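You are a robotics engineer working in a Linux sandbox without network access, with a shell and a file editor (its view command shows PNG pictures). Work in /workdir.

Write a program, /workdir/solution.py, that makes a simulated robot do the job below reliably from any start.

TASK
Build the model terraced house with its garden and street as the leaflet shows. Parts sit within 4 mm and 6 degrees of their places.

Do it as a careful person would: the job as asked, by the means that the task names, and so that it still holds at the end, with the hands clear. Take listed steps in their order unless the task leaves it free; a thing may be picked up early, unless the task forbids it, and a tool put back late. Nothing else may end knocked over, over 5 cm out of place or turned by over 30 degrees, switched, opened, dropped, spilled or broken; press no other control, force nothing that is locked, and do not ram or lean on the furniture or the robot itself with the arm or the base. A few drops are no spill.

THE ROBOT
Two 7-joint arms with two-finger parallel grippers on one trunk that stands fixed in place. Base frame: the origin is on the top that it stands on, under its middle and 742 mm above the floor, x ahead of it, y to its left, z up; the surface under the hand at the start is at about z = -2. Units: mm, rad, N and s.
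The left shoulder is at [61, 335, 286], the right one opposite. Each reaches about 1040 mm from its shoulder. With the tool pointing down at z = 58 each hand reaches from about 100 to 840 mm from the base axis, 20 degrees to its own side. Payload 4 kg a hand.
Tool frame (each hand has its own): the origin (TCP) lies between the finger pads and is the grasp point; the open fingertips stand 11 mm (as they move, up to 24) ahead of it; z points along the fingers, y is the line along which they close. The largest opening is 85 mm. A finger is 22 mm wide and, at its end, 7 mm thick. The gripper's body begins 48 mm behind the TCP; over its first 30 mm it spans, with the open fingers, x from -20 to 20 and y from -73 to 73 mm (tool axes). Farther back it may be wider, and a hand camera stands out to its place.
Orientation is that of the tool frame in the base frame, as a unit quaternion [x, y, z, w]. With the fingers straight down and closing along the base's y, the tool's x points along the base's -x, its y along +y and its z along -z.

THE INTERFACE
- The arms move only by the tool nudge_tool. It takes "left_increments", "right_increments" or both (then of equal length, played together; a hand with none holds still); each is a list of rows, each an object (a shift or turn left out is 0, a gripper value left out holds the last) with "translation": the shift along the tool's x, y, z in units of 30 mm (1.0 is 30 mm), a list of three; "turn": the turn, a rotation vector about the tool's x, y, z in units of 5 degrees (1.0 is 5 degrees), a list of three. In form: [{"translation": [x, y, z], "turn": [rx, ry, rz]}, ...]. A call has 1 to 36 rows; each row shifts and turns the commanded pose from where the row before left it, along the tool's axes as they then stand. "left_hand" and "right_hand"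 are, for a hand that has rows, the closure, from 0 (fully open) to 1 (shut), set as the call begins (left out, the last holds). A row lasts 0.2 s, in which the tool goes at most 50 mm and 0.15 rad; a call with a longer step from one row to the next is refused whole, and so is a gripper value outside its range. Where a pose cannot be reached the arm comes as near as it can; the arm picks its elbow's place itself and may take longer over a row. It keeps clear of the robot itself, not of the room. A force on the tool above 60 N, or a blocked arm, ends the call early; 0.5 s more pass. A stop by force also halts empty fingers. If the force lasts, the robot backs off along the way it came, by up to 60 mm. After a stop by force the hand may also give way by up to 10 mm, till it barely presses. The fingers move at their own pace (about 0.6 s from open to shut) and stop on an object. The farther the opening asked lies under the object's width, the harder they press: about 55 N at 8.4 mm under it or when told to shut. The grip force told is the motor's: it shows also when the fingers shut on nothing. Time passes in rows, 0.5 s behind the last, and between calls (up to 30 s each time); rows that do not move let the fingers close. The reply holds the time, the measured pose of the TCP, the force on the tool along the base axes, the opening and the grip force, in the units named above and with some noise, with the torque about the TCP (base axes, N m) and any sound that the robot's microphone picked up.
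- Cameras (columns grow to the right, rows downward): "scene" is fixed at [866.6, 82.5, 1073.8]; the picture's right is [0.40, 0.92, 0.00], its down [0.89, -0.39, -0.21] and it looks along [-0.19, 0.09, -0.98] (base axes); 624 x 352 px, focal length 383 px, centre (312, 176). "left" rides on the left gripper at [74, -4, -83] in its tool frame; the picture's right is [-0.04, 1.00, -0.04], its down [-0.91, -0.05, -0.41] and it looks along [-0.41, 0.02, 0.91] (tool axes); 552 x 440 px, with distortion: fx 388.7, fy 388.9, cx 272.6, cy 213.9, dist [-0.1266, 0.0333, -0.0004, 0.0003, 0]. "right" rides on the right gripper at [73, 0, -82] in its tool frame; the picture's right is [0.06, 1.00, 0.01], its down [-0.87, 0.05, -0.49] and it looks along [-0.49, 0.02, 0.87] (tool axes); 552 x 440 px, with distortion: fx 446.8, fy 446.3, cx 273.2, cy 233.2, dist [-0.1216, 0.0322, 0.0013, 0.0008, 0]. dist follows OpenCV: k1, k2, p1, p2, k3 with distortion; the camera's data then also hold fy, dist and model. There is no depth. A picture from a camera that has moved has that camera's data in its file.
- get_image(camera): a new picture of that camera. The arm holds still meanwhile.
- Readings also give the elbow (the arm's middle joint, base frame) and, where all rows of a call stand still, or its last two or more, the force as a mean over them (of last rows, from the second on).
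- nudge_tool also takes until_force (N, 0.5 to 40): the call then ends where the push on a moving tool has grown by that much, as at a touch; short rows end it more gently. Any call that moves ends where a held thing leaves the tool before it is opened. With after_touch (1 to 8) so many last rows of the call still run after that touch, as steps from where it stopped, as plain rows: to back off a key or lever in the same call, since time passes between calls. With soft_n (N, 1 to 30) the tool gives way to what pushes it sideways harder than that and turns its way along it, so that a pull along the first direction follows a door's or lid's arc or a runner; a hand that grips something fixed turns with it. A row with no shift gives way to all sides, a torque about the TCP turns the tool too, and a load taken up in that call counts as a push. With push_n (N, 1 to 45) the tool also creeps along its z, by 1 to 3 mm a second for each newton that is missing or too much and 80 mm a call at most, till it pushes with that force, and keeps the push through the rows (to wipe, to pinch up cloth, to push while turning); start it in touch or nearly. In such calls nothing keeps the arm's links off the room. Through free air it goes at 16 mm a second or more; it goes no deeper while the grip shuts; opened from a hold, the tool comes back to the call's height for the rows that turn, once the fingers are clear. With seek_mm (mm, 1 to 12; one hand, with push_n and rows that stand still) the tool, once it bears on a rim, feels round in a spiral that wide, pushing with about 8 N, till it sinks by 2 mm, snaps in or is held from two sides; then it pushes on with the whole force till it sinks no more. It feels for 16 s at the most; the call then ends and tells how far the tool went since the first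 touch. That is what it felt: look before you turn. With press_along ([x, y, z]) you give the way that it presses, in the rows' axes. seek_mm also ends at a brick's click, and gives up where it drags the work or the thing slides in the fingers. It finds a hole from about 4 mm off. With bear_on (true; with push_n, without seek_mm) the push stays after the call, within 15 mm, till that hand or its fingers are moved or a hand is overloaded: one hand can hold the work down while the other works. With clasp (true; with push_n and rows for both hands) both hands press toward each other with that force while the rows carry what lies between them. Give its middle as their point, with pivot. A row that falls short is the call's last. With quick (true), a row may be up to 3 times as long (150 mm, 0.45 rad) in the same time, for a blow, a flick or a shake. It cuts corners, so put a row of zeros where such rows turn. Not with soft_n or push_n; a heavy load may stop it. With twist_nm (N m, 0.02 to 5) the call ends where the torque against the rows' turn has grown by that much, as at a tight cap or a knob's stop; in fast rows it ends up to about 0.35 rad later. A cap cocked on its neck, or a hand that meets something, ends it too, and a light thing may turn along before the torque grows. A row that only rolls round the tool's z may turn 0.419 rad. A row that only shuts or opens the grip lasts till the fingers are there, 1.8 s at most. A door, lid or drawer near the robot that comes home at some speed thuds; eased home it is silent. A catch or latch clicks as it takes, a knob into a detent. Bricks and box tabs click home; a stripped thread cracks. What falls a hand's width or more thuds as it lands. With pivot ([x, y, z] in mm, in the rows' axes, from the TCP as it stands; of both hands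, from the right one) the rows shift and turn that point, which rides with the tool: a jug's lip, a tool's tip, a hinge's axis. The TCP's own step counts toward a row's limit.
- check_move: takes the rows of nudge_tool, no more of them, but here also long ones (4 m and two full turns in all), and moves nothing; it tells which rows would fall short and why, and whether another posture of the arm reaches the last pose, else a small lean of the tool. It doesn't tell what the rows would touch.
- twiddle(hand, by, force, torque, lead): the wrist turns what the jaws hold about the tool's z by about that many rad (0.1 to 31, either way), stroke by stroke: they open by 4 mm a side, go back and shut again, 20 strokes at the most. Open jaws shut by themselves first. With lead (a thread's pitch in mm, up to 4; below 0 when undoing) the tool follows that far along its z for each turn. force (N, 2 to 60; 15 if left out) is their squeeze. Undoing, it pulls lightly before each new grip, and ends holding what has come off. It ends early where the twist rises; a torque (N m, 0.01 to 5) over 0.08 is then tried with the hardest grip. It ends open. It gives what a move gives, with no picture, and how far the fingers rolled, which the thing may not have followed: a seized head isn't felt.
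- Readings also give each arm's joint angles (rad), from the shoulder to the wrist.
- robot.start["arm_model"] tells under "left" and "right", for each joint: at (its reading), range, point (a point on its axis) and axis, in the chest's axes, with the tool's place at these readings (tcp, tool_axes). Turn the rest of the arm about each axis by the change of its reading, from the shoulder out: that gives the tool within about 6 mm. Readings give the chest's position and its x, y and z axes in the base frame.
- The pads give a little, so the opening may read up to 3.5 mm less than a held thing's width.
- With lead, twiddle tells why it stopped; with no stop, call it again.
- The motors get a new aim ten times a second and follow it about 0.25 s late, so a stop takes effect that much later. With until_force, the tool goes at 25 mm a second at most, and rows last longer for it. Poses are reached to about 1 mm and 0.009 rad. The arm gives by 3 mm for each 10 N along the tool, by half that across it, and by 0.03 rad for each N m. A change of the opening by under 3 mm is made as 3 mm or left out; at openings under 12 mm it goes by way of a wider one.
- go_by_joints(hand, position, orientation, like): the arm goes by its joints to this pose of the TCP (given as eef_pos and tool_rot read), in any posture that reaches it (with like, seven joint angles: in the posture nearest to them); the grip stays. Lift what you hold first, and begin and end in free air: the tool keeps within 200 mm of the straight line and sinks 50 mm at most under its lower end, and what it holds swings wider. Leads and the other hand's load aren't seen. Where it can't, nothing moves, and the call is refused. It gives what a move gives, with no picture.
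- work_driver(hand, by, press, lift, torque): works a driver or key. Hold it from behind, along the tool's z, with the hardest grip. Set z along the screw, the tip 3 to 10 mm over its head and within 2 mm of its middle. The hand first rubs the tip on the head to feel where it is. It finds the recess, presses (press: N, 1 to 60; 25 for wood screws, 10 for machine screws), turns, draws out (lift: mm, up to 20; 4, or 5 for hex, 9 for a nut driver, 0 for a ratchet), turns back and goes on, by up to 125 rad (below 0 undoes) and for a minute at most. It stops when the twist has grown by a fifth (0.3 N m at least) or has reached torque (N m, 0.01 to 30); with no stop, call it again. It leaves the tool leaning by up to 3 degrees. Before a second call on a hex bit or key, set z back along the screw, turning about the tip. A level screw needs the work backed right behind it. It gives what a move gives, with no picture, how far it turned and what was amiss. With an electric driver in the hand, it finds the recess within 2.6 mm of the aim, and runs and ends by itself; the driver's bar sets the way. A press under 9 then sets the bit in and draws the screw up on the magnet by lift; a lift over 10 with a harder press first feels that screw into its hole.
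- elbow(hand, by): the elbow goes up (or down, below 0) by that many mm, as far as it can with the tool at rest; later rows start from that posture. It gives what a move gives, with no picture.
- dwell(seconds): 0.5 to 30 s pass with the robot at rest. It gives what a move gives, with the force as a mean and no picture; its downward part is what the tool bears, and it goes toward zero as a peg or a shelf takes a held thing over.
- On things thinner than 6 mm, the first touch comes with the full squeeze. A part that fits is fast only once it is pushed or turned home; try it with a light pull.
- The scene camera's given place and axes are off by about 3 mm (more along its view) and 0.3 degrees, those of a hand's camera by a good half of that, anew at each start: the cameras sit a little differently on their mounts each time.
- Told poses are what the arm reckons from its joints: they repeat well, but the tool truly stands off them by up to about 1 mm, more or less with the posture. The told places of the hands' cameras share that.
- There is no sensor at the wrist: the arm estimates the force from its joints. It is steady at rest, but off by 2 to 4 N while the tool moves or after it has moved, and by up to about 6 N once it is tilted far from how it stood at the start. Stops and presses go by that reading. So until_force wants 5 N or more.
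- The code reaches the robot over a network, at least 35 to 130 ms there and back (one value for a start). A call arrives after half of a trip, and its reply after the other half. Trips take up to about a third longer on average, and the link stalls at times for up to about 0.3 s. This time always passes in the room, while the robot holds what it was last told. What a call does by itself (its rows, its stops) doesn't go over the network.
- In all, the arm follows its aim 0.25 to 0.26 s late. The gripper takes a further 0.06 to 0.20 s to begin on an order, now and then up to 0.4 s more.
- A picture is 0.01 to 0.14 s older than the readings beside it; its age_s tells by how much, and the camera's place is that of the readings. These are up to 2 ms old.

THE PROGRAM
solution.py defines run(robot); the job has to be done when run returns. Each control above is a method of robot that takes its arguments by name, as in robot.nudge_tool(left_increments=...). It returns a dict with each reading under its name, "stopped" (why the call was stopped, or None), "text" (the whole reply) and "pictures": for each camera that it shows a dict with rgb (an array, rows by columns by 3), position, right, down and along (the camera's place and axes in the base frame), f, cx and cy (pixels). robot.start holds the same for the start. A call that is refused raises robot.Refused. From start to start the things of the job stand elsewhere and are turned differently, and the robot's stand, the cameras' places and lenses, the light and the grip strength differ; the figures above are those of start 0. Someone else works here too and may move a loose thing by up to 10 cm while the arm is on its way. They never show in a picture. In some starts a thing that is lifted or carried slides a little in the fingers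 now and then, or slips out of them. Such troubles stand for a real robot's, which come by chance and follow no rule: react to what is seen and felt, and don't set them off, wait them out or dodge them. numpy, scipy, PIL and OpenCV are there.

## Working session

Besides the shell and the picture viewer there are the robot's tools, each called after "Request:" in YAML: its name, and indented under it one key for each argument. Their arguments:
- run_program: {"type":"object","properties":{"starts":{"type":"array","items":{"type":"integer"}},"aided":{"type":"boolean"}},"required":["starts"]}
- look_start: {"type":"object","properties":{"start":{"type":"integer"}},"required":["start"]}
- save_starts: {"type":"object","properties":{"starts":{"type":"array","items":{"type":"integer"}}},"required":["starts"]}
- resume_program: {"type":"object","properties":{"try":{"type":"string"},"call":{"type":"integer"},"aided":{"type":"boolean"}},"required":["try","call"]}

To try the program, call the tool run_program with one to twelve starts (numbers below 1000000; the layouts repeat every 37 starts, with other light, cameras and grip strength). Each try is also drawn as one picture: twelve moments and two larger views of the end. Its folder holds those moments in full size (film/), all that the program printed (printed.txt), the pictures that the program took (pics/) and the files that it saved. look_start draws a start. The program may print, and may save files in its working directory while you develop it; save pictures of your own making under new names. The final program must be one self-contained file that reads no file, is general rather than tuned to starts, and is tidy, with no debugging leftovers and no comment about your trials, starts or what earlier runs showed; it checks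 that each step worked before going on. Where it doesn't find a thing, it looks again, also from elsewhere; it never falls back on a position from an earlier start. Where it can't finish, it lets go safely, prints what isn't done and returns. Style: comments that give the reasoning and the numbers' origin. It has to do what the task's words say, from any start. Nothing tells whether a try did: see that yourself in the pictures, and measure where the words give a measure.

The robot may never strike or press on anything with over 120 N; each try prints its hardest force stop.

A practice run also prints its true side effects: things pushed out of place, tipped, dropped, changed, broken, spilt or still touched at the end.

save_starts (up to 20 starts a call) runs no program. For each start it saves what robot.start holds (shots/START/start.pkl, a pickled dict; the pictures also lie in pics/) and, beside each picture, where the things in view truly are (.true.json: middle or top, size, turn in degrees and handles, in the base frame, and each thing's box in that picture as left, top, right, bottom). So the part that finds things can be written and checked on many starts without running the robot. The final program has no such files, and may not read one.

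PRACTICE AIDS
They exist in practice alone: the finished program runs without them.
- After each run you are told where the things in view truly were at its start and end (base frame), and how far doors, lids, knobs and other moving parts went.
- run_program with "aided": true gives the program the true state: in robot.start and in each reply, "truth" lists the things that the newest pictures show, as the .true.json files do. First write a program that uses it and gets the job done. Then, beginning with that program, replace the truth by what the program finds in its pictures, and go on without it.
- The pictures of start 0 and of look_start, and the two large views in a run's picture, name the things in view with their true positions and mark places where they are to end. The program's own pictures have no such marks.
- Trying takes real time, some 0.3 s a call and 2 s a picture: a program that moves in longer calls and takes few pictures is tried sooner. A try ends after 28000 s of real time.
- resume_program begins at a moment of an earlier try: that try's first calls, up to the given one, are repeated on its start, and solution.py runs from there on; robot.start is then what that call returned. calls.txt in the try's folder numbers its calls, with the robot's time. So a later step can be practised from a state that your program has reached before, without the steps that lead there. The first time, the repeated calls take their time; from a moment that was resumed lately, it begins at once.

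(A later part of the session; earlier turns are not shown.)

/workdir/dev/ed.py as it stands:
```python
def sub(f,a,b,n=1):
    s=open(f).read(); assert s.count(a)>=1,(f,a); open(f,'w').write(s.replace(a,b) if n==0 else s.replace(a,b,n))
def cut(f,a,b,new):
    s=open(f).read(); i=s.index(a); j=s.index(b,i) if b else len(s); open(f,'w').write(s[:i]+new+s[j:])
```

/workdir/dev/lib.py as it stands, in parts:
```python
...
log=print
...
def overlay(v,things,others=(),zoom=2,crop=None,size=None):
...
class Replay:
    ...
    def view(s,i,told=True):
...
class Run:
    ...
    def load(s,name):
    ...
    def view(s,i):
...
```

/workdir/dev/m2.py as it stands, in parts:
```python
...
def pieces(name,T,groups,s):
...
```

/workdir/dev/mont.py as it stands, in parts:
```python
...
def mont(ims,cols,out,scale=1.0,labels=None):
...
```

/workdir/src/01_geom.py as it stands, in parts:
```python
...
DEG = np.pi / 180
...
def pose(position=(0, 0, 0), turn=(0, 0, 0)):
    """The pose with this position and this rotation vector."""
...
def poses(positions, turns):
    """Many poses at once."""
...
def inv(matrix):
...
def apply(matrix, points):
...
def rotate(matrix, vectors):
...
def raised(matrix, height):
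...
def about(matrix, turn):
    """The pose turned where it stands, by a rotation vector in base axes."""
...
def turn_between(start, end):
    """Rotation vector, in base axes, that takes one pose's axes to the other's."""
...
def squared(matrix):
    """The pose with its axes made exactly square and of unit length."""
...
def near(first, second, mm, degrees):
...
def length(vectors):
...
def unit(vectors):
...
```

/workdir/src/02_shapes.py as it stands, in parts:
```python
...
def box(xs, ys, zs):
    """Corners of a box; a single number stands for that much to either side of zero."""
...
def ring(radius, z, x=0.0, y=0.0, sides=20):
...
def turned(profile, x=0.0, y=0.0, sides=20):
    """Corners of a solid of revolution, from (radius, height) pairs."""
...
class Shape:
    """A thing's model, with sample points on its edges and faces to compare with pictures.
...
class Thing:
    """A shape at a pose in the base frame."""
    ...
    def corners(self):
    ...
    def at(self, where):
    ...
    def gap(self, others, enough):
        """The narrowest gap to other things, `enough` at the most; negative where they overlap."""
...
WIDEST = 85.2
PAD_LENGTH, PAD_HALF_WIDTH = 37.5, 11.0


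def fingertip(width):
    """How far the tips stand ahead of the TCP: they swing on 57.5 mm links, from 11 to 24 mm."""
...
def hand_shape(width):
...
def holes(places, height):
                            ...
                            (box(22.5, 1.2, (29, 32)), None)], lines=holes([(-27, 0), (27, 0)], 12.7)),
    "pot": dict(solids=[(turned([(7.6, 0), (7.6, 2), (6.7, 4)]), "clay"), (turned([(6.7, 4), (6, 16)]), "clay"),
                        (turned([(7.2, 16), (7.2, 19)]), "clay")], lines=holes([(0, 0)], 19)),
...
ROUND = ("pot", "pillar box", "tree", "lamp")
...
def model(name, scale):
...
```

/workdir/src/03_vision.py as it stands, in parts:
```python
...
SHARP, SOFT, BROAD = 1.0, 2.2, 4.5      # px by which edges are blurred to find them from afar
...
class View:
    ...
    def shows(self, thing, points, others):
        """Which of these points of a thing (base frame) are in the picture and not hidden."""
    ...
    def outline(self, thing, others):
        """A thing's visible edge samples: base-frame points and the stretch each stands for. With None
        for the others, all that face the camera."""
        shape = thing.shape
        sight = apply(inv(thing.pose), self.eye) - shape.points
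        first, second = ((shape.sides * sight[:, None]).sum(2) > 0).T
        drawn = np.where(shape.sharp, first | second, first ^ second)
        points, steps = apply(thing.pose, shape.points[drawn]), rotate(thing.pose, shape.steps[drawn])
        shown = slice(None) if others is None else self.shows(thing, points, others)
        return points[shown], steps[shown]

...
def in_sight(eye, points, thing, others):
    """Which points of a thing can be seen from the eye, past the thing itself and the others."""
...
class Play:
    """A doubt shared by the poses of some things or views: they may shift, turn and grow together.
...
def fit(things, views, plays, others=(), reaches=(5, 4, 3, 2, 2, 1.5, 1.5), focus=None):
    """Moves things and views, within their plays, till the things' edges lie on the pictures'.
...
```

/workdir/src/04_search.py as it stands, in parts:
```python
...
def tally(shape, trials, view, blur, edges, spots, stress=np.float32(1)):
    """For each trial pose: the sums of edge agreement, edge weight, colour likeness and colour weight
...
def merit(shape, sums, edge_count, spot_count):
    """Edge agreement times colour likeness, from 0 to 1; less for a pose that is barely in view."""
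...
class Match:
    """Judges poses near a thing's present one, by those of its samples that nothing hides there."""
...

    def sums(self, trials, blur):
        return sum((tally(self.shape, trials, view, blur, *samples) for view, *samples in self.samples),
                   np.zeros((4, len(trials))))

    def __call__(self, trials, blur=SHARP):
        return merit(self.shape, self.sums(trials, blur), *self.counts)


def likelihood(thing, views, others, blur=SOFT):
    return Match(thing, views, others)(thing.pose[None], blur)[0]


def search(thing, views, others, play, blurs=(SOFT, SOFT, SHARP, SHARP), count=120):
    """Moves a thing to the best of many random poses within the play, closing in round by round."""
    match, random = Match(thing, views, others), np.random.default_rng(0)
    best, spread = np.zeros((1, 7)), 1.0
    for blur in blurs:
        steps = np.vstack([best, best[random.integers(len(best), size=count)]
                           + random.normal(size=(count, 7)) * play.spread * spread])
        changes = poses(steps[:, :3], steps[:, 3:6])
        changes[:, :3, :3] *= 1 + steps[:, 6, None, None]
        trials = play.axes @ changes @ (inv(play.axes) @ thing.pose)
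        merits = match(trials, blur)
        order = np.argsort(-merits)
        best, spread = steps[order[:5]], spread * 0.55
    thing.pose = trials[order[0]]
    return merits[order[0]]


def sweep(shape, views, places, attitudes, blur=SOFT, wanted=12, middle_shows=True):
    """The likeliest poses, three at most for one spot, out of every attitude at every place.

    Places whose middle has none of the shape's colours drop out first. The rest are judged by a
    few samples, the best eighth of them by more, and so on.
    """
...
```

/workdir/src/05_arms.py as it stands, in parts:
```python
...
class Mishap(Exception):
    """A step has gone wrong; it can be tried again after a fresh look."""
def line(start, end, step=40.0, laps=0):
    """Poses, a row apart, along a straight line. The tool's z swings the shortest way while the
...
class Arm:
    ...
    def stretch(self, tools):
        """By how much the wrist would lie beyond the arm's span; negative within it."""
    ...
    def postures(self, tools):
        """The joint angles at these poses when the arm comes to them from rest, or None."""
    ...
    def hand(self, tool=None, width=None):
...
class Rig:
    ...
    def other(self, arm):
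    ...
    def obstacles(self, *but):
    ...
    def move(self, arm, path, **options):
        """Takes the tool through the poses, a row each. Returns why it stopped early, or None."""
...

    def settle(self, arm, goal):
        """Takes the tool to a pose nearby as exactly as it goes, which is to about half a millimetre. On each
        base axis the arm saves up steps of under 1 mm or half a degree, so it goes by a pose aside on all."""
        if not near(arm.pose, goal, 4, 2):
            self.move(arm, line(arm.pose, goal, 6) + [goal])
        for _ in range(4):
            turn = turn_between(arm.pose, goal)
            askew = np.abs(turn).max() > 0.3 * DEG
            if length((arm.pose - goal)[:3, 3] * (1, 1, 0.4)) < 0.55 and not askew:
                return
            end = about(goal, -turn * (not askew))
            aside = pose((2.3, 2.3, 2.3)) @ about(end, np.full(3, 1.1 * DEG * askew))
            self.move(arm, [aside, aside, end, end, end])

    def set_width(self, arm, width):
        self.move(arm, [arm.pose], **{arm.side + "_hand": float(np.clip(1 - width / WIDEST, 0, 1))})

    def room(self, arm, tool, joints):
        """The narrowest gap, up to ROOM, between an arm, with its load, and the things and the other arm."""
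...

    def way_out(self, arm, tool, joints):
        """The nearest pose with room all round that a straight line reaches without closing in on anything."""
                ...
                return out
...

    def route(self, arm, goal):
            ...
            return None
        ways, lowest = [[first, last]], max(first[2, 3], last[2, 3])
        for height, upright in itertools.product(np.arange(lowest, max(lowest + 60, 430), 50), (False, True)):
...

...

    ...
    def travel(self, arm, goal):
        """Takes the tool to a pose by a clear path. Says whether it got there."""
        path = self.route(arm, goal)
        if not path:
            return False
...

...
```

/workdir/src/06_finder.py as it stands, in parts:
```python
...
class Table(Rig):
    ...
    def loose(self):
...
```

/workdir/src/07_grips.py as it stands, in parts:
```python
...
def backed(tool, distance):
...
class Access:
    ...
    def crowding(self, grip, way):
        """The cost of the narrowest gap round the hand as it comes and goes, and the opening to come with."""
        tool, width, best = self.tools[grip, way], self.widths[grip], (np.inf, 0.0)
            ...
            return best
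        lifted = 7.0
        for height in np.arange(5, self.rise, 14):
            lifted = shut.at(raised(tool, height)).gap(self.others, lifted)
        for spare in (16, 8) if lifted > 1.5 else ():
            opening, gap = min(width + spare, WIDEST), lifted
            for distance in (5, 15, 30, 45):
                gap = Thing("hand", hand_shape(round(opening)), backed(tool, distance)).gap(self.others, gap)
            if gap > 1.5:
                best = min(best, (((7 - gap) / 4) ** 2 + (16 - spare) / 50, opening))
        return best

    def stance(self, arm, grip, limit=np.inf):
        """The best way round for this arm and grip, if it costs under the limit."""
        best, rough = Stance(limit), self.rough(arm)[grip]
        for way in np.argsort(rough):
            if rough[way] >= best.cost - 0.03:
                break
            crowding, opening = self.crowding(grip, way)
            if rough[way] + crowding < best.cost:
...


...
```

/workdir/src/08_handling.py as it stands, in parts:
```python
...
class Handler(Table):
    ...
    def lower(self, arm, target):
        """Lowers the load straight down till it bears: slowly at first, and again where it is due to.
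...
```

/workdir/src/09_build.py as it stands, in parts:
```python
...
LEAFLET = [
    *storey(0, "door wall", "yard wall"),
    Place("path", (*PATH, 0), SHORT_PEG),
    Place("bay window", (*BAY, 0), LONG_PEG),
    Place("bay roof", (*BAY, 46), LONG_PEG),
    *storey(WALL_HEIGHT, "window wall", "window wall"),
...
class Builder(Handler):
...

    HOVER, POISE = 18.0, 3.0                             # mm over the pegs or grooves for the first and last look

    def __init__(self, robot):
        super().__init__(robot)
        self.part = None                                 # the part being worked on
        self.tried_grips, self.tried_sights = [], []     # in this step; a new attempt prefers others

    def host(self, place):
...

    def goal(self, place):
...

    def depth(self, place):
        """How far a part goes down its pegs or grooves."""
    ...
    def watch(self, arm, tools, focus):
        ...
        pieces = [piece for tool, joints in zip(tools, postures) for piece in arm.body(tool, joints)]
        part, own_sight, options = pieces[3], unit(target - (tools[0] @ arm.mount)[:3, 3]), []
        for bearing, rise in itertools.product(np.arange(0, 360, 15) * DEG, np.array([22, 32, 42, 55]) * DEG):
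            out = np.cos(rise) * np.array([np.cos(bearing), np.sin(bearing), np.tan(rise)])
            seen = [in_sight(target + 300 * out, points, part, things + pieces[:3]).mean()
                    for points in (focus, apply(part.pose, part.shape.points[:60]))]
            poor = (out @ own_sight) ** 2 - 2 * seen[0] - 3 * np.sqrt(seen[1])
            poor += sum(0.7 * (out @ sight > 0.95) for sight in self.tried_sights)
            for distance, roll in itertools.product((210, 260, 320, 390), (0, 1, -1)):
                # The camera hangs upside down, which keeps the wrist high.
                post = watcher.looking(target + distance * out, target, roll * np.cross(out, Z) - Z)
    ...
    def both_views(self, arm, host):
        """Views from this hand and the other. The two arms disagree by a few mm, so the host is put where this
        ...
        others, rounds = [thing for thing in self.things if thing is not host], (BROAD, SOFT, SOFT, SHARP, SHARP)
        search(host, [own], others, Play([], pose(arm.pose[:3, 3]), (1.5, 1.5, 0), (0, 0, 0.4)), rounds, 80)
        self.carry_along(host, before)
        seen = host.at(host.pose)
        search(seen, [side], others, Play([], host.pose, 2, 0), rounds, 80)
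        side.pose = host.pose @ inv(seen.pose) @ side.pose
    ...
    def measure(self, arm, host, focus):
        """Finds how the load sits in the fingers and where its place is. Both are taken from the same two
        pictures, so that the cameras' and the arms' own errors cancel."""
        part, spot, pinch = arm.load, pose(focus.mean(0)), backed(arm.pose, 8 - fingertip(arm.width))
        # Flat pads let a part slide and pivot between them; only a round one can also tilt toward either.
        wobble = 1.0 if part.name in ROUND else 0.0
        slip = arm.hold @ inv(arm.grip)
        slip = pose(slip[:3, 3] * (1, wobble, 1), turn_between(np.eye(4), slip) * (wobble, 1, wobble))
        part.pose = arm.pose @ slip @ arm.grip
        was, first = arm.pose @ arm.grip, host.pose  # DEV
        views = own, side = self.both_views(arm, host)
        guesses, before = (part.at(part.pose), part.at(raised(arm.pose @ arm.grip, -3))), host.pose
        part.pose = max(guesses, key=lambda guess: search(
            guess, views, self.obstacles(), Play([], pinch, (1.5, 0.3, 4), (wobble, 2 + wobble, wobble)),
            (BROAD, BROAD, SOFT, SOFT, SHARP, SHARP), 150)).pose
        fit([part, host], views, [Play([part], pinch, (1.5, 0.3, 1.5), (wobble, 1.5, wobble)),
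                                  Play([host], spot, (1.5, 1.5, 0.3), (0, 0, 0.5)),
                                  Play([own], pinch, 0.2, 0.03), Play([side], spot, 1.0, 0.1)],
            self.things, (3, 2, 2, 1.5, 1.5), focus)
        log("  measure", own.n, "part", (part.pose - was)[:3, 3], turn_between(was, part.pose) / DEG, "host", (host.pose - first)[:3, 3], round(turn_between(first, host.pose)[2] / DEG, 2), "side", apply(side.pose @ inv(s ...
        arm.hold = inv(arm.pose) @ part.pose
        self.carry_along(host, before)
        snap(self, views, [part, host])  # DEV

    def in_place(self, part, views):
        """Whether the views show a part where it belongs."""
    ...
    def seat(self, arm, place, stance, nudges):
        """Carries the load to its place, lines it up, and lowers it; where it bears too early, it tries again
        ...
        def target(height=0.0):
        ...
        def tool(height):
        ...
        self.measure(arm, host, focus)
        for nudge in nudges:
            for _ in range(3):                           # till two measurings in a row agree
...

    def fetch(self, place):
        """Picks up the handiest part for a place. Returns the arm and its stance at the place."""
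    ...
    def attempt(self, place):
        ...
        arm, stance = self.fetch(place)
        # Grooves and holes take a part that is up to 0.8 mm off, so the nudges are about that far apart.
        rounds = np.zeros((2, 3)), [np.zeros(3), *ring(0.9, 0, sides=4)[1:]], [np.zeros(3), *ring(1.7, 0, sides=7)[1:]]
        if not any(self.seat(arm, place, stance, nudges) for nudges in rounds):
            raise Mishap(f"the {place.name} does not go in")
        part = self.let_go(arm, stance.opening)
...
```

View /workdir/tmp/a.png

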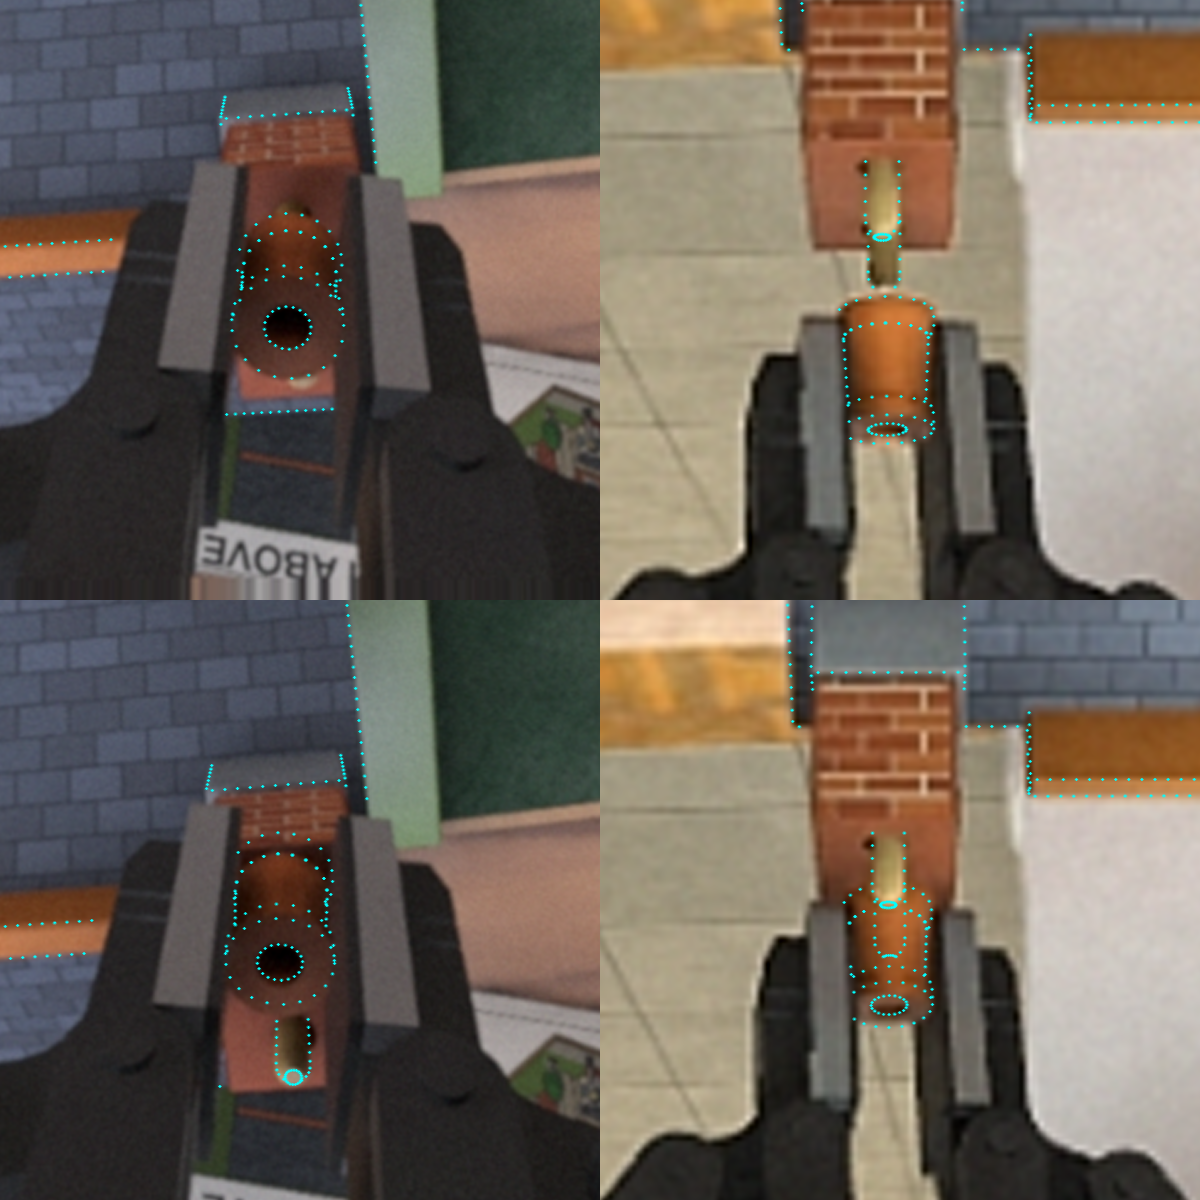

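```bash
cd /workdir/dev && python3 sn.py 019_start38 -r 42 207 221 && cp ../tmp/a.png ../tmp/b.png; cat > b2.py <<'E'
from lib import *
r=Run('019_start39'); ims=[]
r.view(165); pot=[t for t in r.g.loose() if t.name=='pot'][0]; P=pot.pose
for i in (138,139,140,165,166,167,171,177,178,179,180,181):
    v=r.view(i); t=Thing('pot',model('pot',r.g.scale),P)
    im=overlay(v,[t],crop=Thing('c',Shape([(box(15,15,15),'wood')]),pose(t.middle)),size=300); cv2.putText(im,f'{i} {likelihood(t,[v],[]):.2f}',(5,20),0,.6,(255,255,0),1); ims.append(im)
    print(i,[(x['centre'],x['yaw']) for x in v.truth if 'pot' in x['name']])
mont(ims,4,'/workdir/tmp/a.png')
E
python3 b2.py
```

```text
138 [([714.0, 63.0, 16.0], 93.0), ([631.0, -86.0, 13.0], 140.0)]
139 [([714.0, 63.0, 16.0], 93.0), ([631.0, -86.0, 13.0], 140.0)]
140 [([714.0, 63.0, 16.0], 93.0), ([631.0, -86.0, 13.0], 140.0)]
165 [([495.0, 104.0, 217.0], 42.0), ([631.0, -86.0, 13.0], 140.0)]
166 [([495.0, 104.0, 217.0], 42.0), ([631.0, -86.0, 13.0], 140.0)]
167 [([495.0, 104.0, 217.0], 42.0), ([631.0, -86.0, 13.0], 140.0)]
171 [([495.0, 104.0, 217.0], 42.0), ([631.0, -86.0, 13.0], 140.0)]
177 [([495.0, 104.0, 217.0], 42.0), ([631.0, -86.0, 13.0], 140.0)]
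178 [([495.0, 104.0, 217.0], 42.0), ([631.0, -86.0, 13.0], 140.0)]
179 [([495.0, 104.0, 217.0], 42.0), ([631.0, -86.0, 13.0], 140.0)]
180 [([495.0, 104.0, 217.0], 42.0), ([631.0, -86.0, 13.0], 140.0)]
181 [([495.0, 104.0, 217.0], 42.0), ([631.0, -86.0, 13.0], 140.0)]
```

View /workdir/tmp/b.png

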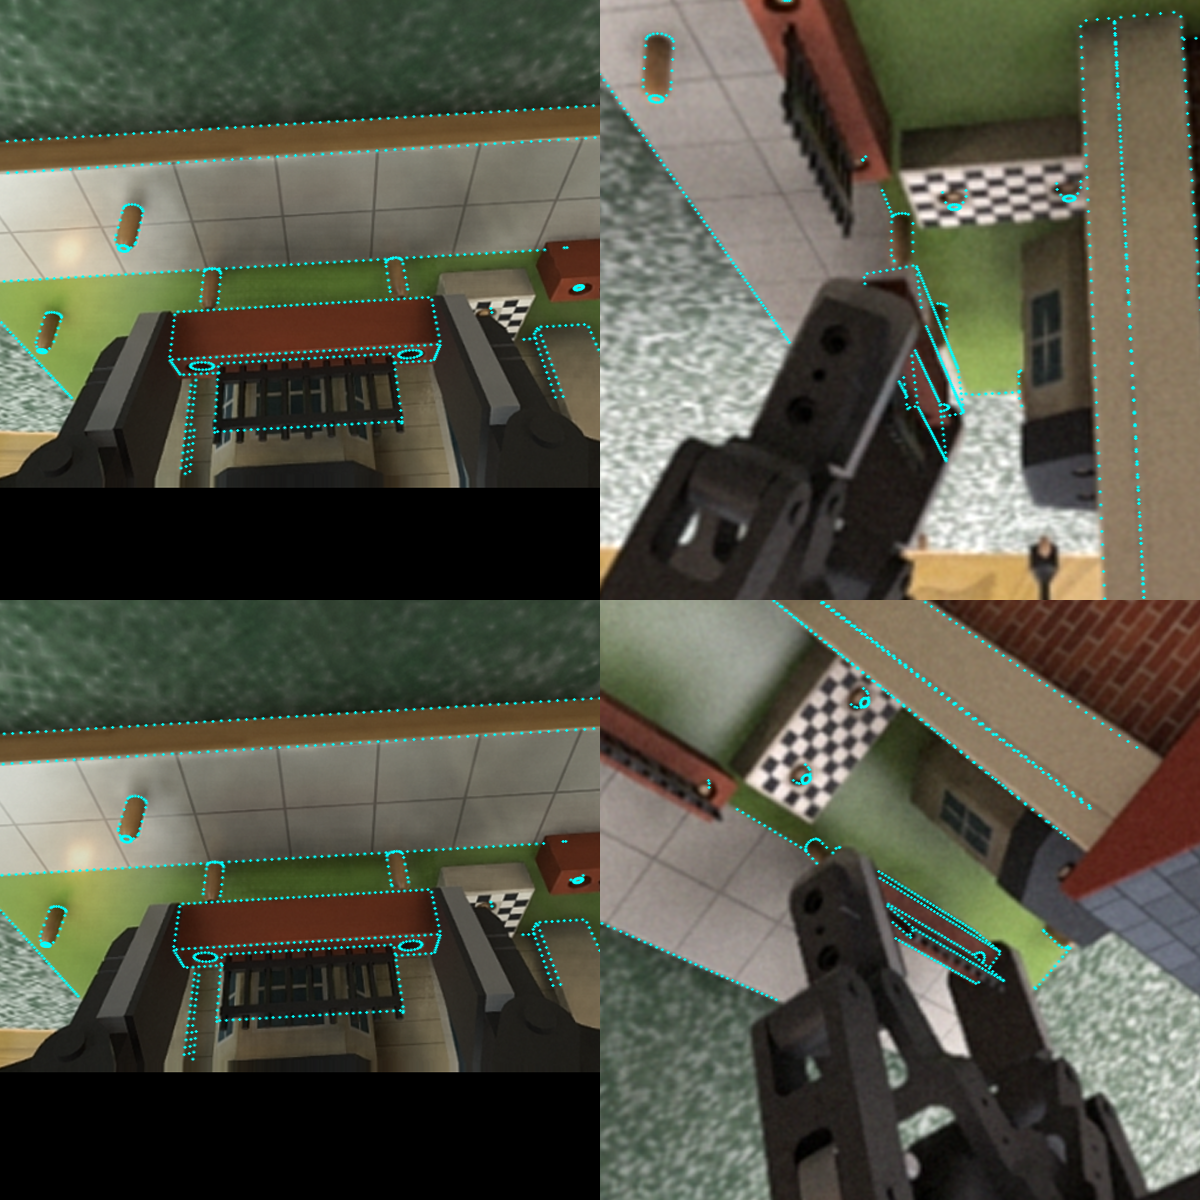

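View /workdir/tmp/a.png

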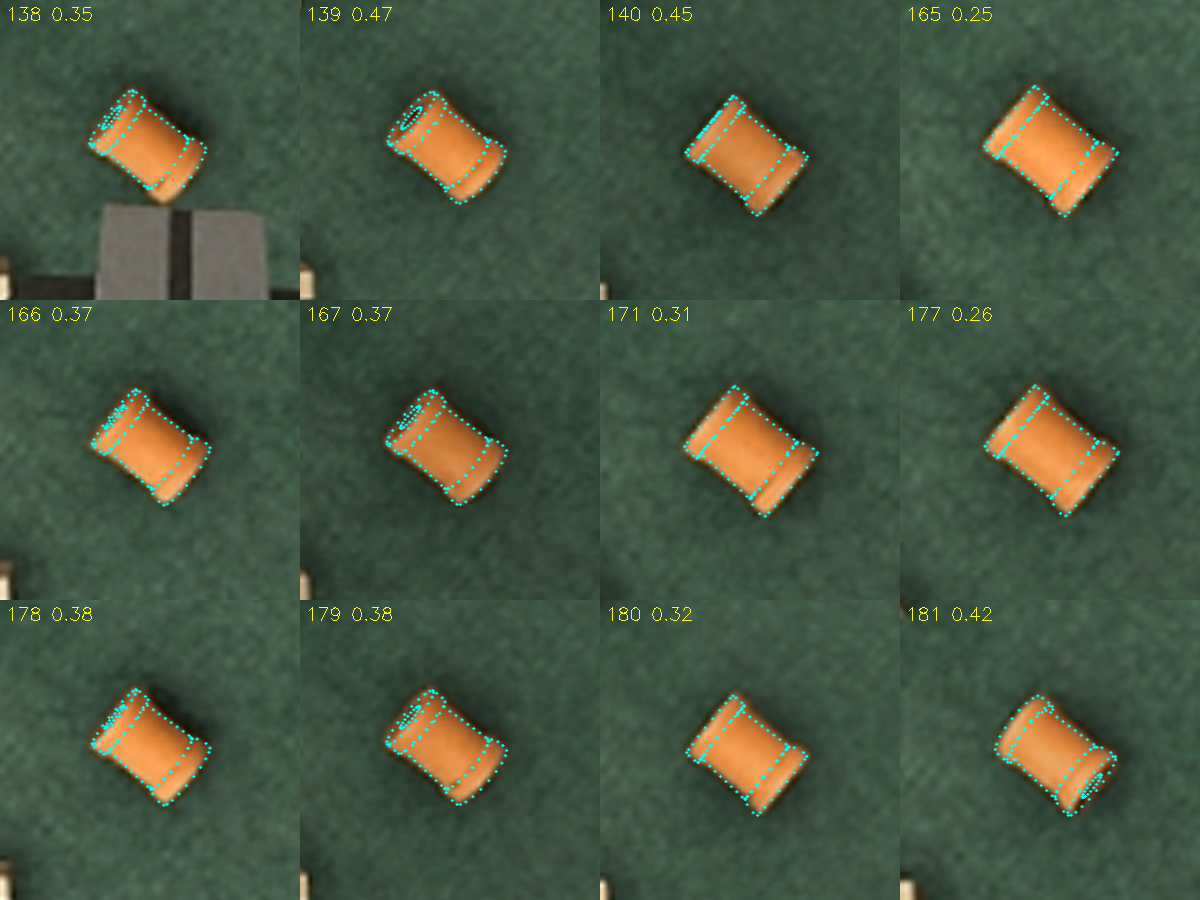

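```bash
cd /workdir/dev && cat > b3.py <<'E'
from lib import *
for run in sys.argv[1:]:
  r=Run(run); g=r.g
  for f in sorted(glob.glob(r.dir+'/route_*')):
    d=r.load(f.split('/')[-1][:-4]); a=getattr(g,d['arm']); goal=d['goal']
    for x in g.arms: x.aside=700
    arr=a.postures([goal])
    print(run,f[-8:],goal[:3,3],goal[:3,2],goal[:3,0],arr is not None and g.room(a,goal,arr[0]),[(t.name,round(a.hand(goal).gap([t],14),1)) for t in g.obstacles() if a.hand(goal).gap([t],14)<14],g.way_out(a,a.pose,a.joints) is not None,g.way_out(a,goal,arr[0]) is not None)
E
python3 b3.py 019_start38 019_start40
```

```text
019_start38 _668.pkl [579.78  12.71  64.59] [-0.04  0.26 -0.97] [-0.16  0.95  0.26] 8.261032824447195 [('plot', np.float64(8.6)), ('roof', np.float64(8.3))] True True
019_start38 _720.pkl [579.78  12.71  64.59] [-0.04  0.26 -0.97] [ 0.16 -0.95 -0.26] 8.261032824447195 [('plot', np.float64(8.6)), ('roof', np.float64(8.3))] True True
019_start38 _772.pkl [579.16  16.52  65.24] [-0.06  0.34 -0.94] [-0.15  0.93  0.34] 7.9156799999999805 [('plot', np.float64(7.9)), ('roof', np.float64(9.8))] True True
019_start38 _823.pkl [579.16  16.52  65.24] [-0.06  0.34 -0.94] [ 0.15 -0.93 -0.34] 7.9156799999999805 [('plot', np.float64(7.9)), ('roof', np.float64(9.8))] True True
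019_start40 _666.pkl [626.18  -7.08  69.07] [ 0.    0.26 -0.97] [-0.01 -0.97 -0.26] 6.272817810431025 [('plot', np.float64(8.9)), ('roof', np.float64(6.3))] True True
019_start40 _719.pkl [626.18  -7.08  69.07] [ 0.    0.26 -0.97] [0.01 0.97 0.26] 6.2728178104310395 [('plot', np.float64(8.9)), ('roof', np.float64(6.3))] True True
019_start40 _771.pkl [626.18  -7.08  69.07] [ 0.    0.26 -0.97] [-0.01 -0.97 -0.26] 6.272817810431025 [('plot', np.float64(8.9)), ('roof', np.float64(6.3))] True True
019_start40 _824.pkl [626.18  -7.08  69.07] [ 0.    0.26 -0.97] [0.01 0.97 0.26] 6.2728178104310395 [('plot', np.float64(8.9)), ('roof', np.float64(6.3))] True True
019_start40 _876.pkl [626.06 -17.19  68.07] [ 0.    0.09 -1.  ] [-0.01 -1.   -0.09] 4.1121217568917565 [('plot', np.float64(11.2)), ('roof', np.float64(4.1))] True True
```

```bash
cd /workdir/dev && cat >> b3.py <<'E'
first,last=g.way_out(a,a.pose,a.joints),g.way_out(a,goal,arr[0]); print(first[:3,3],last[:3,3])
for h in range(0,220,20): print(h,round(g.room(a,raised(last,h),arr[0]),1),end='; ')
E
python3 b3.py 019_start38 | tail -2
```

```text
[476.5 457.8 331.6] [579.16   5.91  75.85]
0 14.0; 20 11.9; 40 11.9; 60 12.4; 80 12.4; 100 14.0; 120 14.0; 140 14.0; 160 14.0; 180 14.0; 200 14.0; 
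```

```bash
cd /workdir && python3 - <<'E'
import sys; sys.path.insert(0,'dev')
from ed import *
f='src/02_shapes.py'
cut(f,'    "pot": dict(','}\n\n\nROUND','''    # The pieces of a turned part reach into one another where no seam shows.
    "pot": dict(solids=[(turned([(7.6, 0), (7.6, 2), (5.8, 6)]), "clay"), (turned([(6.8, 2), (5.9, 17)]), "clay"),
                        (turned([(7.2, 16), (7.2, 19)]), "clay")], lines=holes([(0, 0)], 19)),
    "pillar box": dict(solids=[(turned([(9, 0), (9, 33.5)]), "red"),
                               (turned([(10.2, 32.5), (10.2, 34.3), (4.3, 38.4), (1, 39.3)]), "red")]),
    "tree": dict(solids=[(turned([(7.2, 0), (7.2, 13)]), "bark"), (turned([(5.6, 12), (5, 23)]), "bark"),
                         (turned([(4, 20), (9, 24), (12.6, 29), (14.7, 40), (12.7, 54), (7.8, 65), (1.5, 70)]), "leaf")]),
    "lamp": dict(solids=[(turned([(7.3, 0), (7.3, 13), (2.3, 21)]), "black"), (turned([(2.9, 19), (2.4, 61)]), "black"),
                         (turned([(4.8, 60), (7.5, 73.5)]), "wood"), (turned([(8.3, 73), (0.7, 81)]), "black")]),
''')
f='src/03_vision.py'
sub(f,'''With None
        for the others, all that face the camera."""''','''With None
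        for the others, all that the thing does not hide itself."""''')
sub(f,'shown = slice(None) if others is None else','shown = in_sight(self.eye, points, thing, []) if others is None else')
f='src/04_search.py'
cut(f,'    def sums(self, trials, blur):','def likelihood','''    def __call__(self, trials, blur=SHARP):
        sums = sum((tally(self.shape, trials, view, blur, *samples) for view, *samples in self.samples),
                   np.zeros((4, len(trials))))
        return merit(self.shape, sums, *self.counts)


''')
cut(f,'def search(','def sweep','''def search(thing, views, others, play, blurs=(SOFT, SOFT, SHARP, SHARP), count=120):
    """Moves a thing to the best of many random poses within three times the play's spreads, closing in round
    by round. Returns that pose's merit."""
    match, random = Match(thing, views, others), np.random.default_rng(0)
    best, spread = np.zeros((1, 7)), 1.0 * (play.spread > 0)
    for blur in blurs:
        taken = best[random.integers(len(best), size=count)] + random.normal(size=(count, 7)) * spread
        taken = np.vstack([best, taken.clip(-3, 3)])
        steps = taken * play.spread
        changes = poses(steps[:, :3], steps[:, 3:6])
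        changes[:, :3, :3] *= 1 + steps[:, 6, None, None]
        trials = play.axes @ changes @ (inv(play.axes) @ thing.pose)
        merits = match(trials, blur)
        order = np.argsort(-merits)
        best, spread = taken[order[:5]], spread * 0.55
    thing.pose, play.taken = trials[order[0]], best[0]
    return merits[order[0]]


''')
E
grep -n "sums(" src/*.py dev/*.py | head; cd dev; python3 b2.py >/dev/null; cat > b4.py <<'E'
from lib import *
r=Run('019_start39'); ims=[]
r.view(165); pot=[t for t in r.g.loose() if t.name=='pot'][0]; P=pot.pose
V=[r.view(i) for i in (138,139,140,165,166,167,171,177,178,179,180,181)]
for flip in (0,1):
  t=Thing('pot',model('pot',r.g.scale),P); t.pose=t.pose@pose(flip*2*t.shape.middle,flip*np.pi*Y); o=[]
  for v in V:
    u=t.at(t.pose); o.append(search(u,[v],[],Play([],pose(t.middle),.7,(0,0,2))))
  print(np.array(o))
E
python3 b4.py
```

```text
[0.41 0.57 0.59 0.58 0.57 0.53 0.57 0.58 0.55 0.54 0.58 0.51]
[0.47 0.59 0.6  0.58 0.55 0.54 0.57 0.57 0.55 0.55 0.56 0.49]
```

```bash
cd /workdir && python3 - <<'E'
import sys; sys.path.insert(0,'dev')
from ed import *
f='src/05_arms.py'
cut(f,'    def settle(','    def set_width','''    def settle(self, arm, goal):
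        """Takes the tool to a pose nearby as exactly as it goes, which is to about half a millimetre. On each
        base axis the arm saves up steps of under 1 mm or half a degree, so it goes by a pose aside on all."""
        if not near(arm.pose, goal, 3, 2):
            self.move(arm, line(arm.pose, goal, 5) + [goal], until_force=8)
        for _ in range(4):
            turn = turn_between(arm.pose, goal)
            askew, off = np.abs(turn).max() > 0.3 * DEG, length((arm.pose - goal)[:3, 3] * (1, 1, 0.4)) > 0.55
            if not (askew or off) or not near(arm.pose, goal, 3, 2):
                return
            end = about(goal, -turn * (not askew))
            aside = pose((2.3, 2.3, 2.3)) @ about(end, np.full(3, 1.1 * DEG * askew))
            self.move(arm, [aside, aside, end, end, end])

''')
cut(f,'    def way_out(','        ways, lowest =','''    def way_out(self, arm, tool, joints, headroom):
        """The nearest pose with room all round, and overhead, that a straight line reaches without closing in
        on anything."""
        here = self.room(arm, tool, joints)
        ways = [Z, -tool[:3, 2], *unit(ring(1, 1, sides=8)[1:]), *unit(ring(1, 0.3, sides=8)[1:])]
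        for distance, way in itertools.product((0, 15, 30, 55, 90, 140, 200), ways):
            out = pose(distance * way) @ tool
            if (arm.stretch(out) < 0
                    and all(self.room(arm, raised(out, up), joints) >= self.ROOM for up in range(0, headroom + 1, 15))
                    and all(self.room(arm, step, joints) > min(here, 4) - 0.7 for step in line(tool, out, 7))):
                return out
        return None

    def route(self, arm, goal, headroom):
        """A clear path to a pose: slowly out of and into tight spots and, in between, straight or else up,
        across and down, as low as will do."""
        arrival = arm.postures([goal])
        if arrival is None or self.room(arm, goal, arrival[0]) < 1:
            return None
        first, last = self.way_out(arm, arm.pose, arm.joints, headroom), self.way_out(arm, goal, arrival[0], headroom)
        if first is None or last is None:
            return None
''')
sub(f,'path = self.route(arm, goal)\n','path = self.route(arm, goal, 0) or self.route(arm, goal, 150)\n')

f='src/07_grips.py'
cut(f,'        lifted = 7.0','    def stance','''        lifted = 7.0
        for height in np.linspace(5, self.rise, int(self.rise / 12) + 1) if self.rise else ():
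            lifted = shut.at(raised(tool, height)).gap(self.others, lifted)
        for spare in (16, 8) if lifted > 1.5 else ():
            opening, gap = min(width + spare, WIDEST), lifted
            for distance in (5, 15, 30, 45):
                gap = Thing("hand", hand_shape(round(opening)), backed(tool, distance)).gap(self.others, gap)
            if gap > 1.5:
                best = min(best, (((7 - gap) / 4) ** 2 + (16 - spare) / 50, opening))
        return (best[0] + self.hidden(tool), best[1]) if best[1] else best

    def hidden(self, tool):
        """The share of the part that other things hide from the hand's camera."""
        spots = apply(self.part.pose, self.part.shape.spots[:40])
        alone, among = (in_sight(apply(tool, CAMERA), spots, self.part, others).sum() for others in ([], self.others))
        return 1 - among / max(alone, 1)

''')
sub(f,'"""The cost of the narrowest gap round the hand as it comes and goes, and the opening to come with."""','"""The cost of what crowds the hand as it comes and goes, and the opening to come with."""')
sub('src/02_shapes.py','PAD_LENGTH, PAD_HALF_WIDTH = 37.5, 11.0\n','PAD_LENGTH, PAD_HALF_WIDTH = 37.5, 11.0\nCAMERA = (77.0, 0.0, -83.0)                             # give or take 7 mm\n')

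f='src/09_build.py'
cut(f,'        part, own_sight, options =','            poor += sum(','''        part, own_sight, options = pieces[3], unit(target - (tools[0] @ arm.mount)[:3, 3]), []
        points, steps = apply(part.pose, part.shape.points[:120]), rotate(part.pose, part.shape.steps[:120])
        for bearing, rise in itertools.product(np.arange(0, 360, 15) * DEG, np.array([22, 32, 42, 55]) * DEG):
            out = np.cos(rise) * np.array([np.cos(bearing), np.sin(bearing), np.tan(rise)])
            seen = [in_sight(target + 300 * out, some, part, things + pieces[:3]) for some in (focus, points)]
            # The hand's own camera cannot tell a shift along its line of sight: this one is to see edges that do.
            telling = seen[1] * (unit(np.cross(steps, out)) @ own_sight) ** 2
            poor = -1.5 * seen[0].mean() - 7 * np.sqrt(telling.mean())
''')
sub(f,'Play([], pose(arm.pose[:3, 3]), (1.5, 1.5, 0), (0, 0, 0.4))','Play([], pose(arm.pose[:3, 3]), (1.8, 1.8, 0), (0, 0, 0.4))')
sub(f,'Play([], host.pose, 2, 0), rounds, 80)','Play([], host.pose, 2.3, 0), rounds, 100)')
cut(f,'        part, spot, pinch = arm.load','        log("  measure"','''        part, spot, pinch = arm.load, pose(focus.mean(0)), backed(arm.pose, 8 - fingertip(arm.width))
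        part.pose, gripped = arm.pose @ arm.hold, arm.pose @ arm.grip
        was, first = gripped, host.pose  # DEV
        views = own, side = self.both_views(arm, host)
        # Flat pads let a part slide and pivot between them; only a round one can also tilt toward either.
        wobble, guesses, before = 0.7 * (part.name in ROUND), [], host.pose
        # Mostly a part sits as it was gripped. It is taken to have slid, which is by up to 8 mm downward or
        # outward, only where that matches clearly better.
        for slide, spread, handicap in ((0 * Z, 0.7, 1.0), (-4.5 * Z, 1.6, 0.88), (4.5 * arm.pose[:3, 2], 1.6, 0.88)):
            guess = part.at(pose(slide) @ gripped)
            play = Play([part], pinch, (spread, 0.25, spread), (wobble, spread, wobble))
            search(guess, views, self.obstacles(), play, (BROAD, SOFT, SOFT, SHARP, SHARP), 100)
            guesses.append((handicap * sum(likelihood(guess, [view], self.obstacles()) for view in views), guess, play))
        _, guess, play = max(guesses, key=lambda guess: guess[0])
        part.pose = guess.pose
        # The models' sizes are good to a quarter of a millimetre, which is too coarse to tell distances by.
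        fit([part, host], views, [play, Play([part], part.pose, 0, 0, 0.25 / part.shape.radius),
                                  Play([host], spot, (1.5, 1.5, 0.4), (0, 0, 0.5)),
                                  Play([own], pinch, 0.2, 0.03), Play([side], spot, 1.0, 0.1)],
            self.things, (3, 2, 2, 1.5, 1.5), focus)
        part.pose = squared(part.pose)
''')
sub(f,'"m", np.array([likelihood','"g", np.array([g[0] for g in guesses]), "m", np.array([likelihood')
cut(f,'        for nudge in nudges:','    def fetch','''        ahead = unit((focus.mean(0) - apply(arm.pose, CAMERA)) * (1, 1, 0))
        for forward, aside in nudges:
            for _ in range(3):                           # till two measurings in a row agree
                poised = tool(depth + self.POISE)
                self.move(arm, line(arm.pose, poised, 5) + [poised], until_force=8)
                self.measure(arm, host, focus)
                if near(poised @ arm.hold, target(depth + self.POISE), 1.2, 1 + 40 / part.shape.radius):
                    break
            self.settle(arm, pose(forward * ahead + aside * np.cross(Z, ahead)) @ tool(depth + self.POISE))
            log("  off", (arm.pose @ arm.hold - target(depth + self.POISE))[:3, 3], turn_between(target(), arm.pose @ arm.hold) / DEG)
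            short, before = self.lower(arm, target()), depth - 2
            while 3 < short < before - 2:                # it has gone in, and merely rubs
                short, before = self.lower(arm, target()), short
            if short < min(4.5, depth / 2):
                return True
            self.move(arm, line(arm.pose, raised(arm.pose, depth + 8 - short), 5))
        return False

''')
cut(f,'        # Grooves and holes take','            raise Mishap(f"the {place.name} does not go in")','''        if not any(self.seat(arm, place, stance, nudges) for nudges in self.NUDGES):
''')
sub(f,'''for the first and last look
''','''for the first and last look
    # Offsets (mm) to try in turn, in rounds with a new side view each. Grooves and holes take a part that is
    # 0.8 mm off. The first figure is along the camera's line of sight, where a measure is least sure.
    NUDGES = ([(0, 0), (0, 0), (1.3, 0), (-1.3, 0)],
              [(0, 0), (0, 1.1), (0, -1.1), (2.6, 0), (-2.6, 0)],
              [(0, 0), (1.3, 1.2), (-1.3, -1.2), (1.3, -1.2), (-1.3, 1.2), (0, 2.2), (0, -2.2)])
''')
E
cd dev; cat > me2.py <<'E'
# offline re-measure of all measures of a run (no pictures): python3 dev/me2.py RUN [names]
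from lib import *
import lib,re
L=[]; lib.log=lambda *a:L.append(a)
for run in sys.argv[1].split(','):
  r=Run(run); g=r.g; last=None; cnt=0
  for l in open(r.dir+'/log.txt'):
    m=re.search(r'measure (\d+)',l)
    if not m: continue
    i=int(m.group(1)); d=r.load(f'pic_{i:03d}'); k=len(g.built); name=LEAFLET[k].name
    if len(sys.argv)>2 and not re.search(sys.argv[2],name): continue
    if k!=last: print('\n'+run[-2:],name,i,end=': '); cnt=0
    last=k; cnt+=1
    if cnt>3: continue
    s=r.view(i+1); o=r.view(i); a=o.arm; V={a:o,g.other(a):s}; g.picture=V.get; a.hold=a.grip
    p=a.load; place=LEAFLET[len(g.built)]; host=g.host(place); foot=p.shape.corners[p.shape.corners[:,2]<.1]
    g.measure(a,host,apply(raised(g.goal(place),g.depth(place)+2),foot)); x=L[-1]
    print('(%.1f %.1f %.1f %.0f°|h%.1f|g%d)'%(*x[3],length(x[4]),x[6][2],x[11].argmax()),end=' ',flush=True)
E
python3 me2.py 019_start37,019_start39 'path|bay|pot|stack|plain' & python3 me2.py 019_start38,019_start40 'path|bay|pot|stack|rail|tree|pill|lamp' > ../tmp/o.txt; wait; cat ../tmp/o.txt
```

```text
37 plain wall 23: (0.6 0.1 0.1 0°|h0.3|g0) (0.7 0.1 0.1 0°|h0.1|g0) 
37 plain wall 31: (0.1 0.0 0.0 0°|h-0.2|g0) (1.2 0.0 0.5 1°|h-0.5|g0) (0.0 0.0 -0.0 0°|h-0.2|g0) 
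37 path 59: (-0.8 -0.0 1.0 1°|h-0.1|g0) (-0.7 0.3 0.7 0°|h-0.1|g0) (-0.1 0.0 0.1 0°|h-0.0|g0) 
39 plain wall 23: (-0.3 0.0 0.3 0°|h-0.5|g0) (-0.1 0.0 0.5 0°|h-0.5|g0) 
39 plain wall 31: (-0.0 0.0 -0.4 0°|h0.5|g0) (-0.0 0.1 -0.3 0°|h0.2|g0) 
39 path 59: (0.9 -0.0 0.6 1°|h0.3|g0) (0.2 -0.0 0.1 0°|h-0.0|g0) (0.2 -0.0 0.1 0°|h-0.1|g0) 
39 bay window 69: (-1.6 -0.0 -0.9 0°|h-0.3|g0) (-1.5 -0.1 -0.9 0°|h-0.1|g0) 
39 bay roof 79: (-1.0 0.0 0.0 1°|h-0.0|g0) (-0.9 -0.0 0.0 1°|h0.0|g0) 
39 plain wall 87: (-0.1 0.0 -7.3 1°|h-0.1|g2) (-0.2 -0.0 -7.4 0°|h-0.1|g2) 
39 plain wall 95: (0.3 0.0 -1.3 0°|h0.9|g0) (0.3 0.1 -1.2 0°|h0.5|g0) 
39 stack 129: (0.0 0.8 -0.9 0°|h-0.3|g0) (-0.0 0.9 -1.1 0°|h-0.2|g0) 
39 pot 145: (-1.2 0.2 -0.7 0°|h-0.2|g0) (-1.3 0.2 -1.0 0°|h-0.0|g0) (-1.2 0.2 -0.7 0°|h0.2|g0) 
38 path 57: (-0.2 -0.0 -0.7 0°|h0.7|g0) (-0.0 0.3 -1.0 0°|h-0.1|g0) (-0.5 0.3 -0.4 0°|h0.3|g0) 
38 bay window 67: (0.4 0.1 1.4 0°|h-0.3|g0) (0.4 0.1 1.4 0°|h-0.1|g0) 
38 bay roof 75: (-0.3 -0.1 -0.2 0°|h-0.3|g0) (-0.3 -0.1 -0.1 0°|h-0.0|g0) 
38 stack 127: (-0.1 0.0 0.7 1°|h-0.1|g0) (-0.1 -0.1 0.8 0°|h0.1|g0) 
38 pot 135: (-1.1 -0.3 0.8 0°|h-0.2|g0) (-1.1 -0.3 0.7 0°|h-0.2|g0) (-1.1 -0.3 0.7 0°|h-0.2|g0) 
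38 pot 147: (-0.5 -0.2 -0.8 0°|h-0.0|g0) (-0.8 -0.2 -1.1 0°|h-0.1|g0) (-0.7 -0.2 -1.2 0°|h-0.1|g0) 
38 railing 193: (0.3 -1.1 -0.4 0°|h1.7|g0) (0.3 -1.1 -0.1 1°|h0.6|g0) (0.2 -1.0 -0.0 1°|h0.2|g0) 
38 railing 205: (-0.2 0.1 -1.5 1°|h0.4|g0) (0.3 0.2 -1.2 1°|h0.2|g0) (0.2 0.2 -1.3 1°|h0.4|g0) 
38 tree 253: (0.3 0.1 0.8 1°|h-0.5|g0) (0.3 0.0 0.6 1°|h-0.3|g0) (0.4 0.0 0.6 1°|h-0.3|g0) 
38 pillar box 263: (0.1 0.9 1.6 1°|h0.2|g0) (0.1 0.9 1.8 1°|h-0.2|g0) (-0.6 0.4 0.5 1°|h0.1|g0) 
38 lamp 275: (-0.1 -0.1 0.2 0°|h-0.2|g0) (-0.2 -0.1 -0.0 0°|h-0.1|g0) (-0.3 -0.1 -0.1 0°|h0.1|g0) 
40 path 55: (0.0 0.0 -0.4 0°|h0.8|g0) (0.2 0.1 -0.3 0°|h0.4|g0) (0.1 0.4 -0.6 0°|h0.1|g0) 
40 bay window 67: (0.1 -0.0 0.3 1°|h-0.2|g0) (0.1 -0.0 0.3 1°|h-0.4|g0) 
40 bay roof 75: (-0.3 -0.0 -0.4 0°|h-0.1|g0) (-0.3 -0.0 -0.2 0°|h-0.3|g0) 
40 stack 129: (0.0 0.5 -0.2 0°|h-0.4|g0) (0.1 0.4 -0.1 0°|h-0.3|g0) 
40 pot 137: (-1.4 -0.2 -0.2 0°|h0.1|g0) (-1.2 -0.2 -0.0 0°|h0.3|g0) (-1.3 -0.1 -0.1 0°|h0.1|g0) 
40 pot 151: (-0.6 -0.1 -0.4 0°|h-0.4|g0) (-0.9 -0.1 -0.8 0°|h-0.5|g0) (-0.8 -0.0 -1.0 0°|h-0.4|g0) 
40 railing 205: (0.9 0.2 0.3 1°|h0.7|g0) (0.8 0.2 0.4 1°|h0.2|g0) 
40 railing 213: (0.7 0.1 0.0 1°|h0.4|g0) (0.5 0.2 -0.2 2°|h0.2|g0) 
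40 tree 221: (0.0 -0.4 -0.0 1°|h-0.6|g0) (0.0 -0.6 -0.1 1°|h-0.2|g0) (0.0 -0.6 -0.2 1°|h-0.1|g0) 
40 pillar box 235: (-0.7 0.2 -0.1 0°|h0.3|g0) (-0.3 0.1 0.5 0°|h0.2|g0) (-0.5 0.1 0.2 0°|h0.2|g0) 
40 lamp 249: (0.4 0.6 0.1 0°|h-0.3|g0) (0.5 0.6 -0.2 1°|h-0.0|g0) (0.5 0.5 -0.2 1°|h-0.2|g0) 
```

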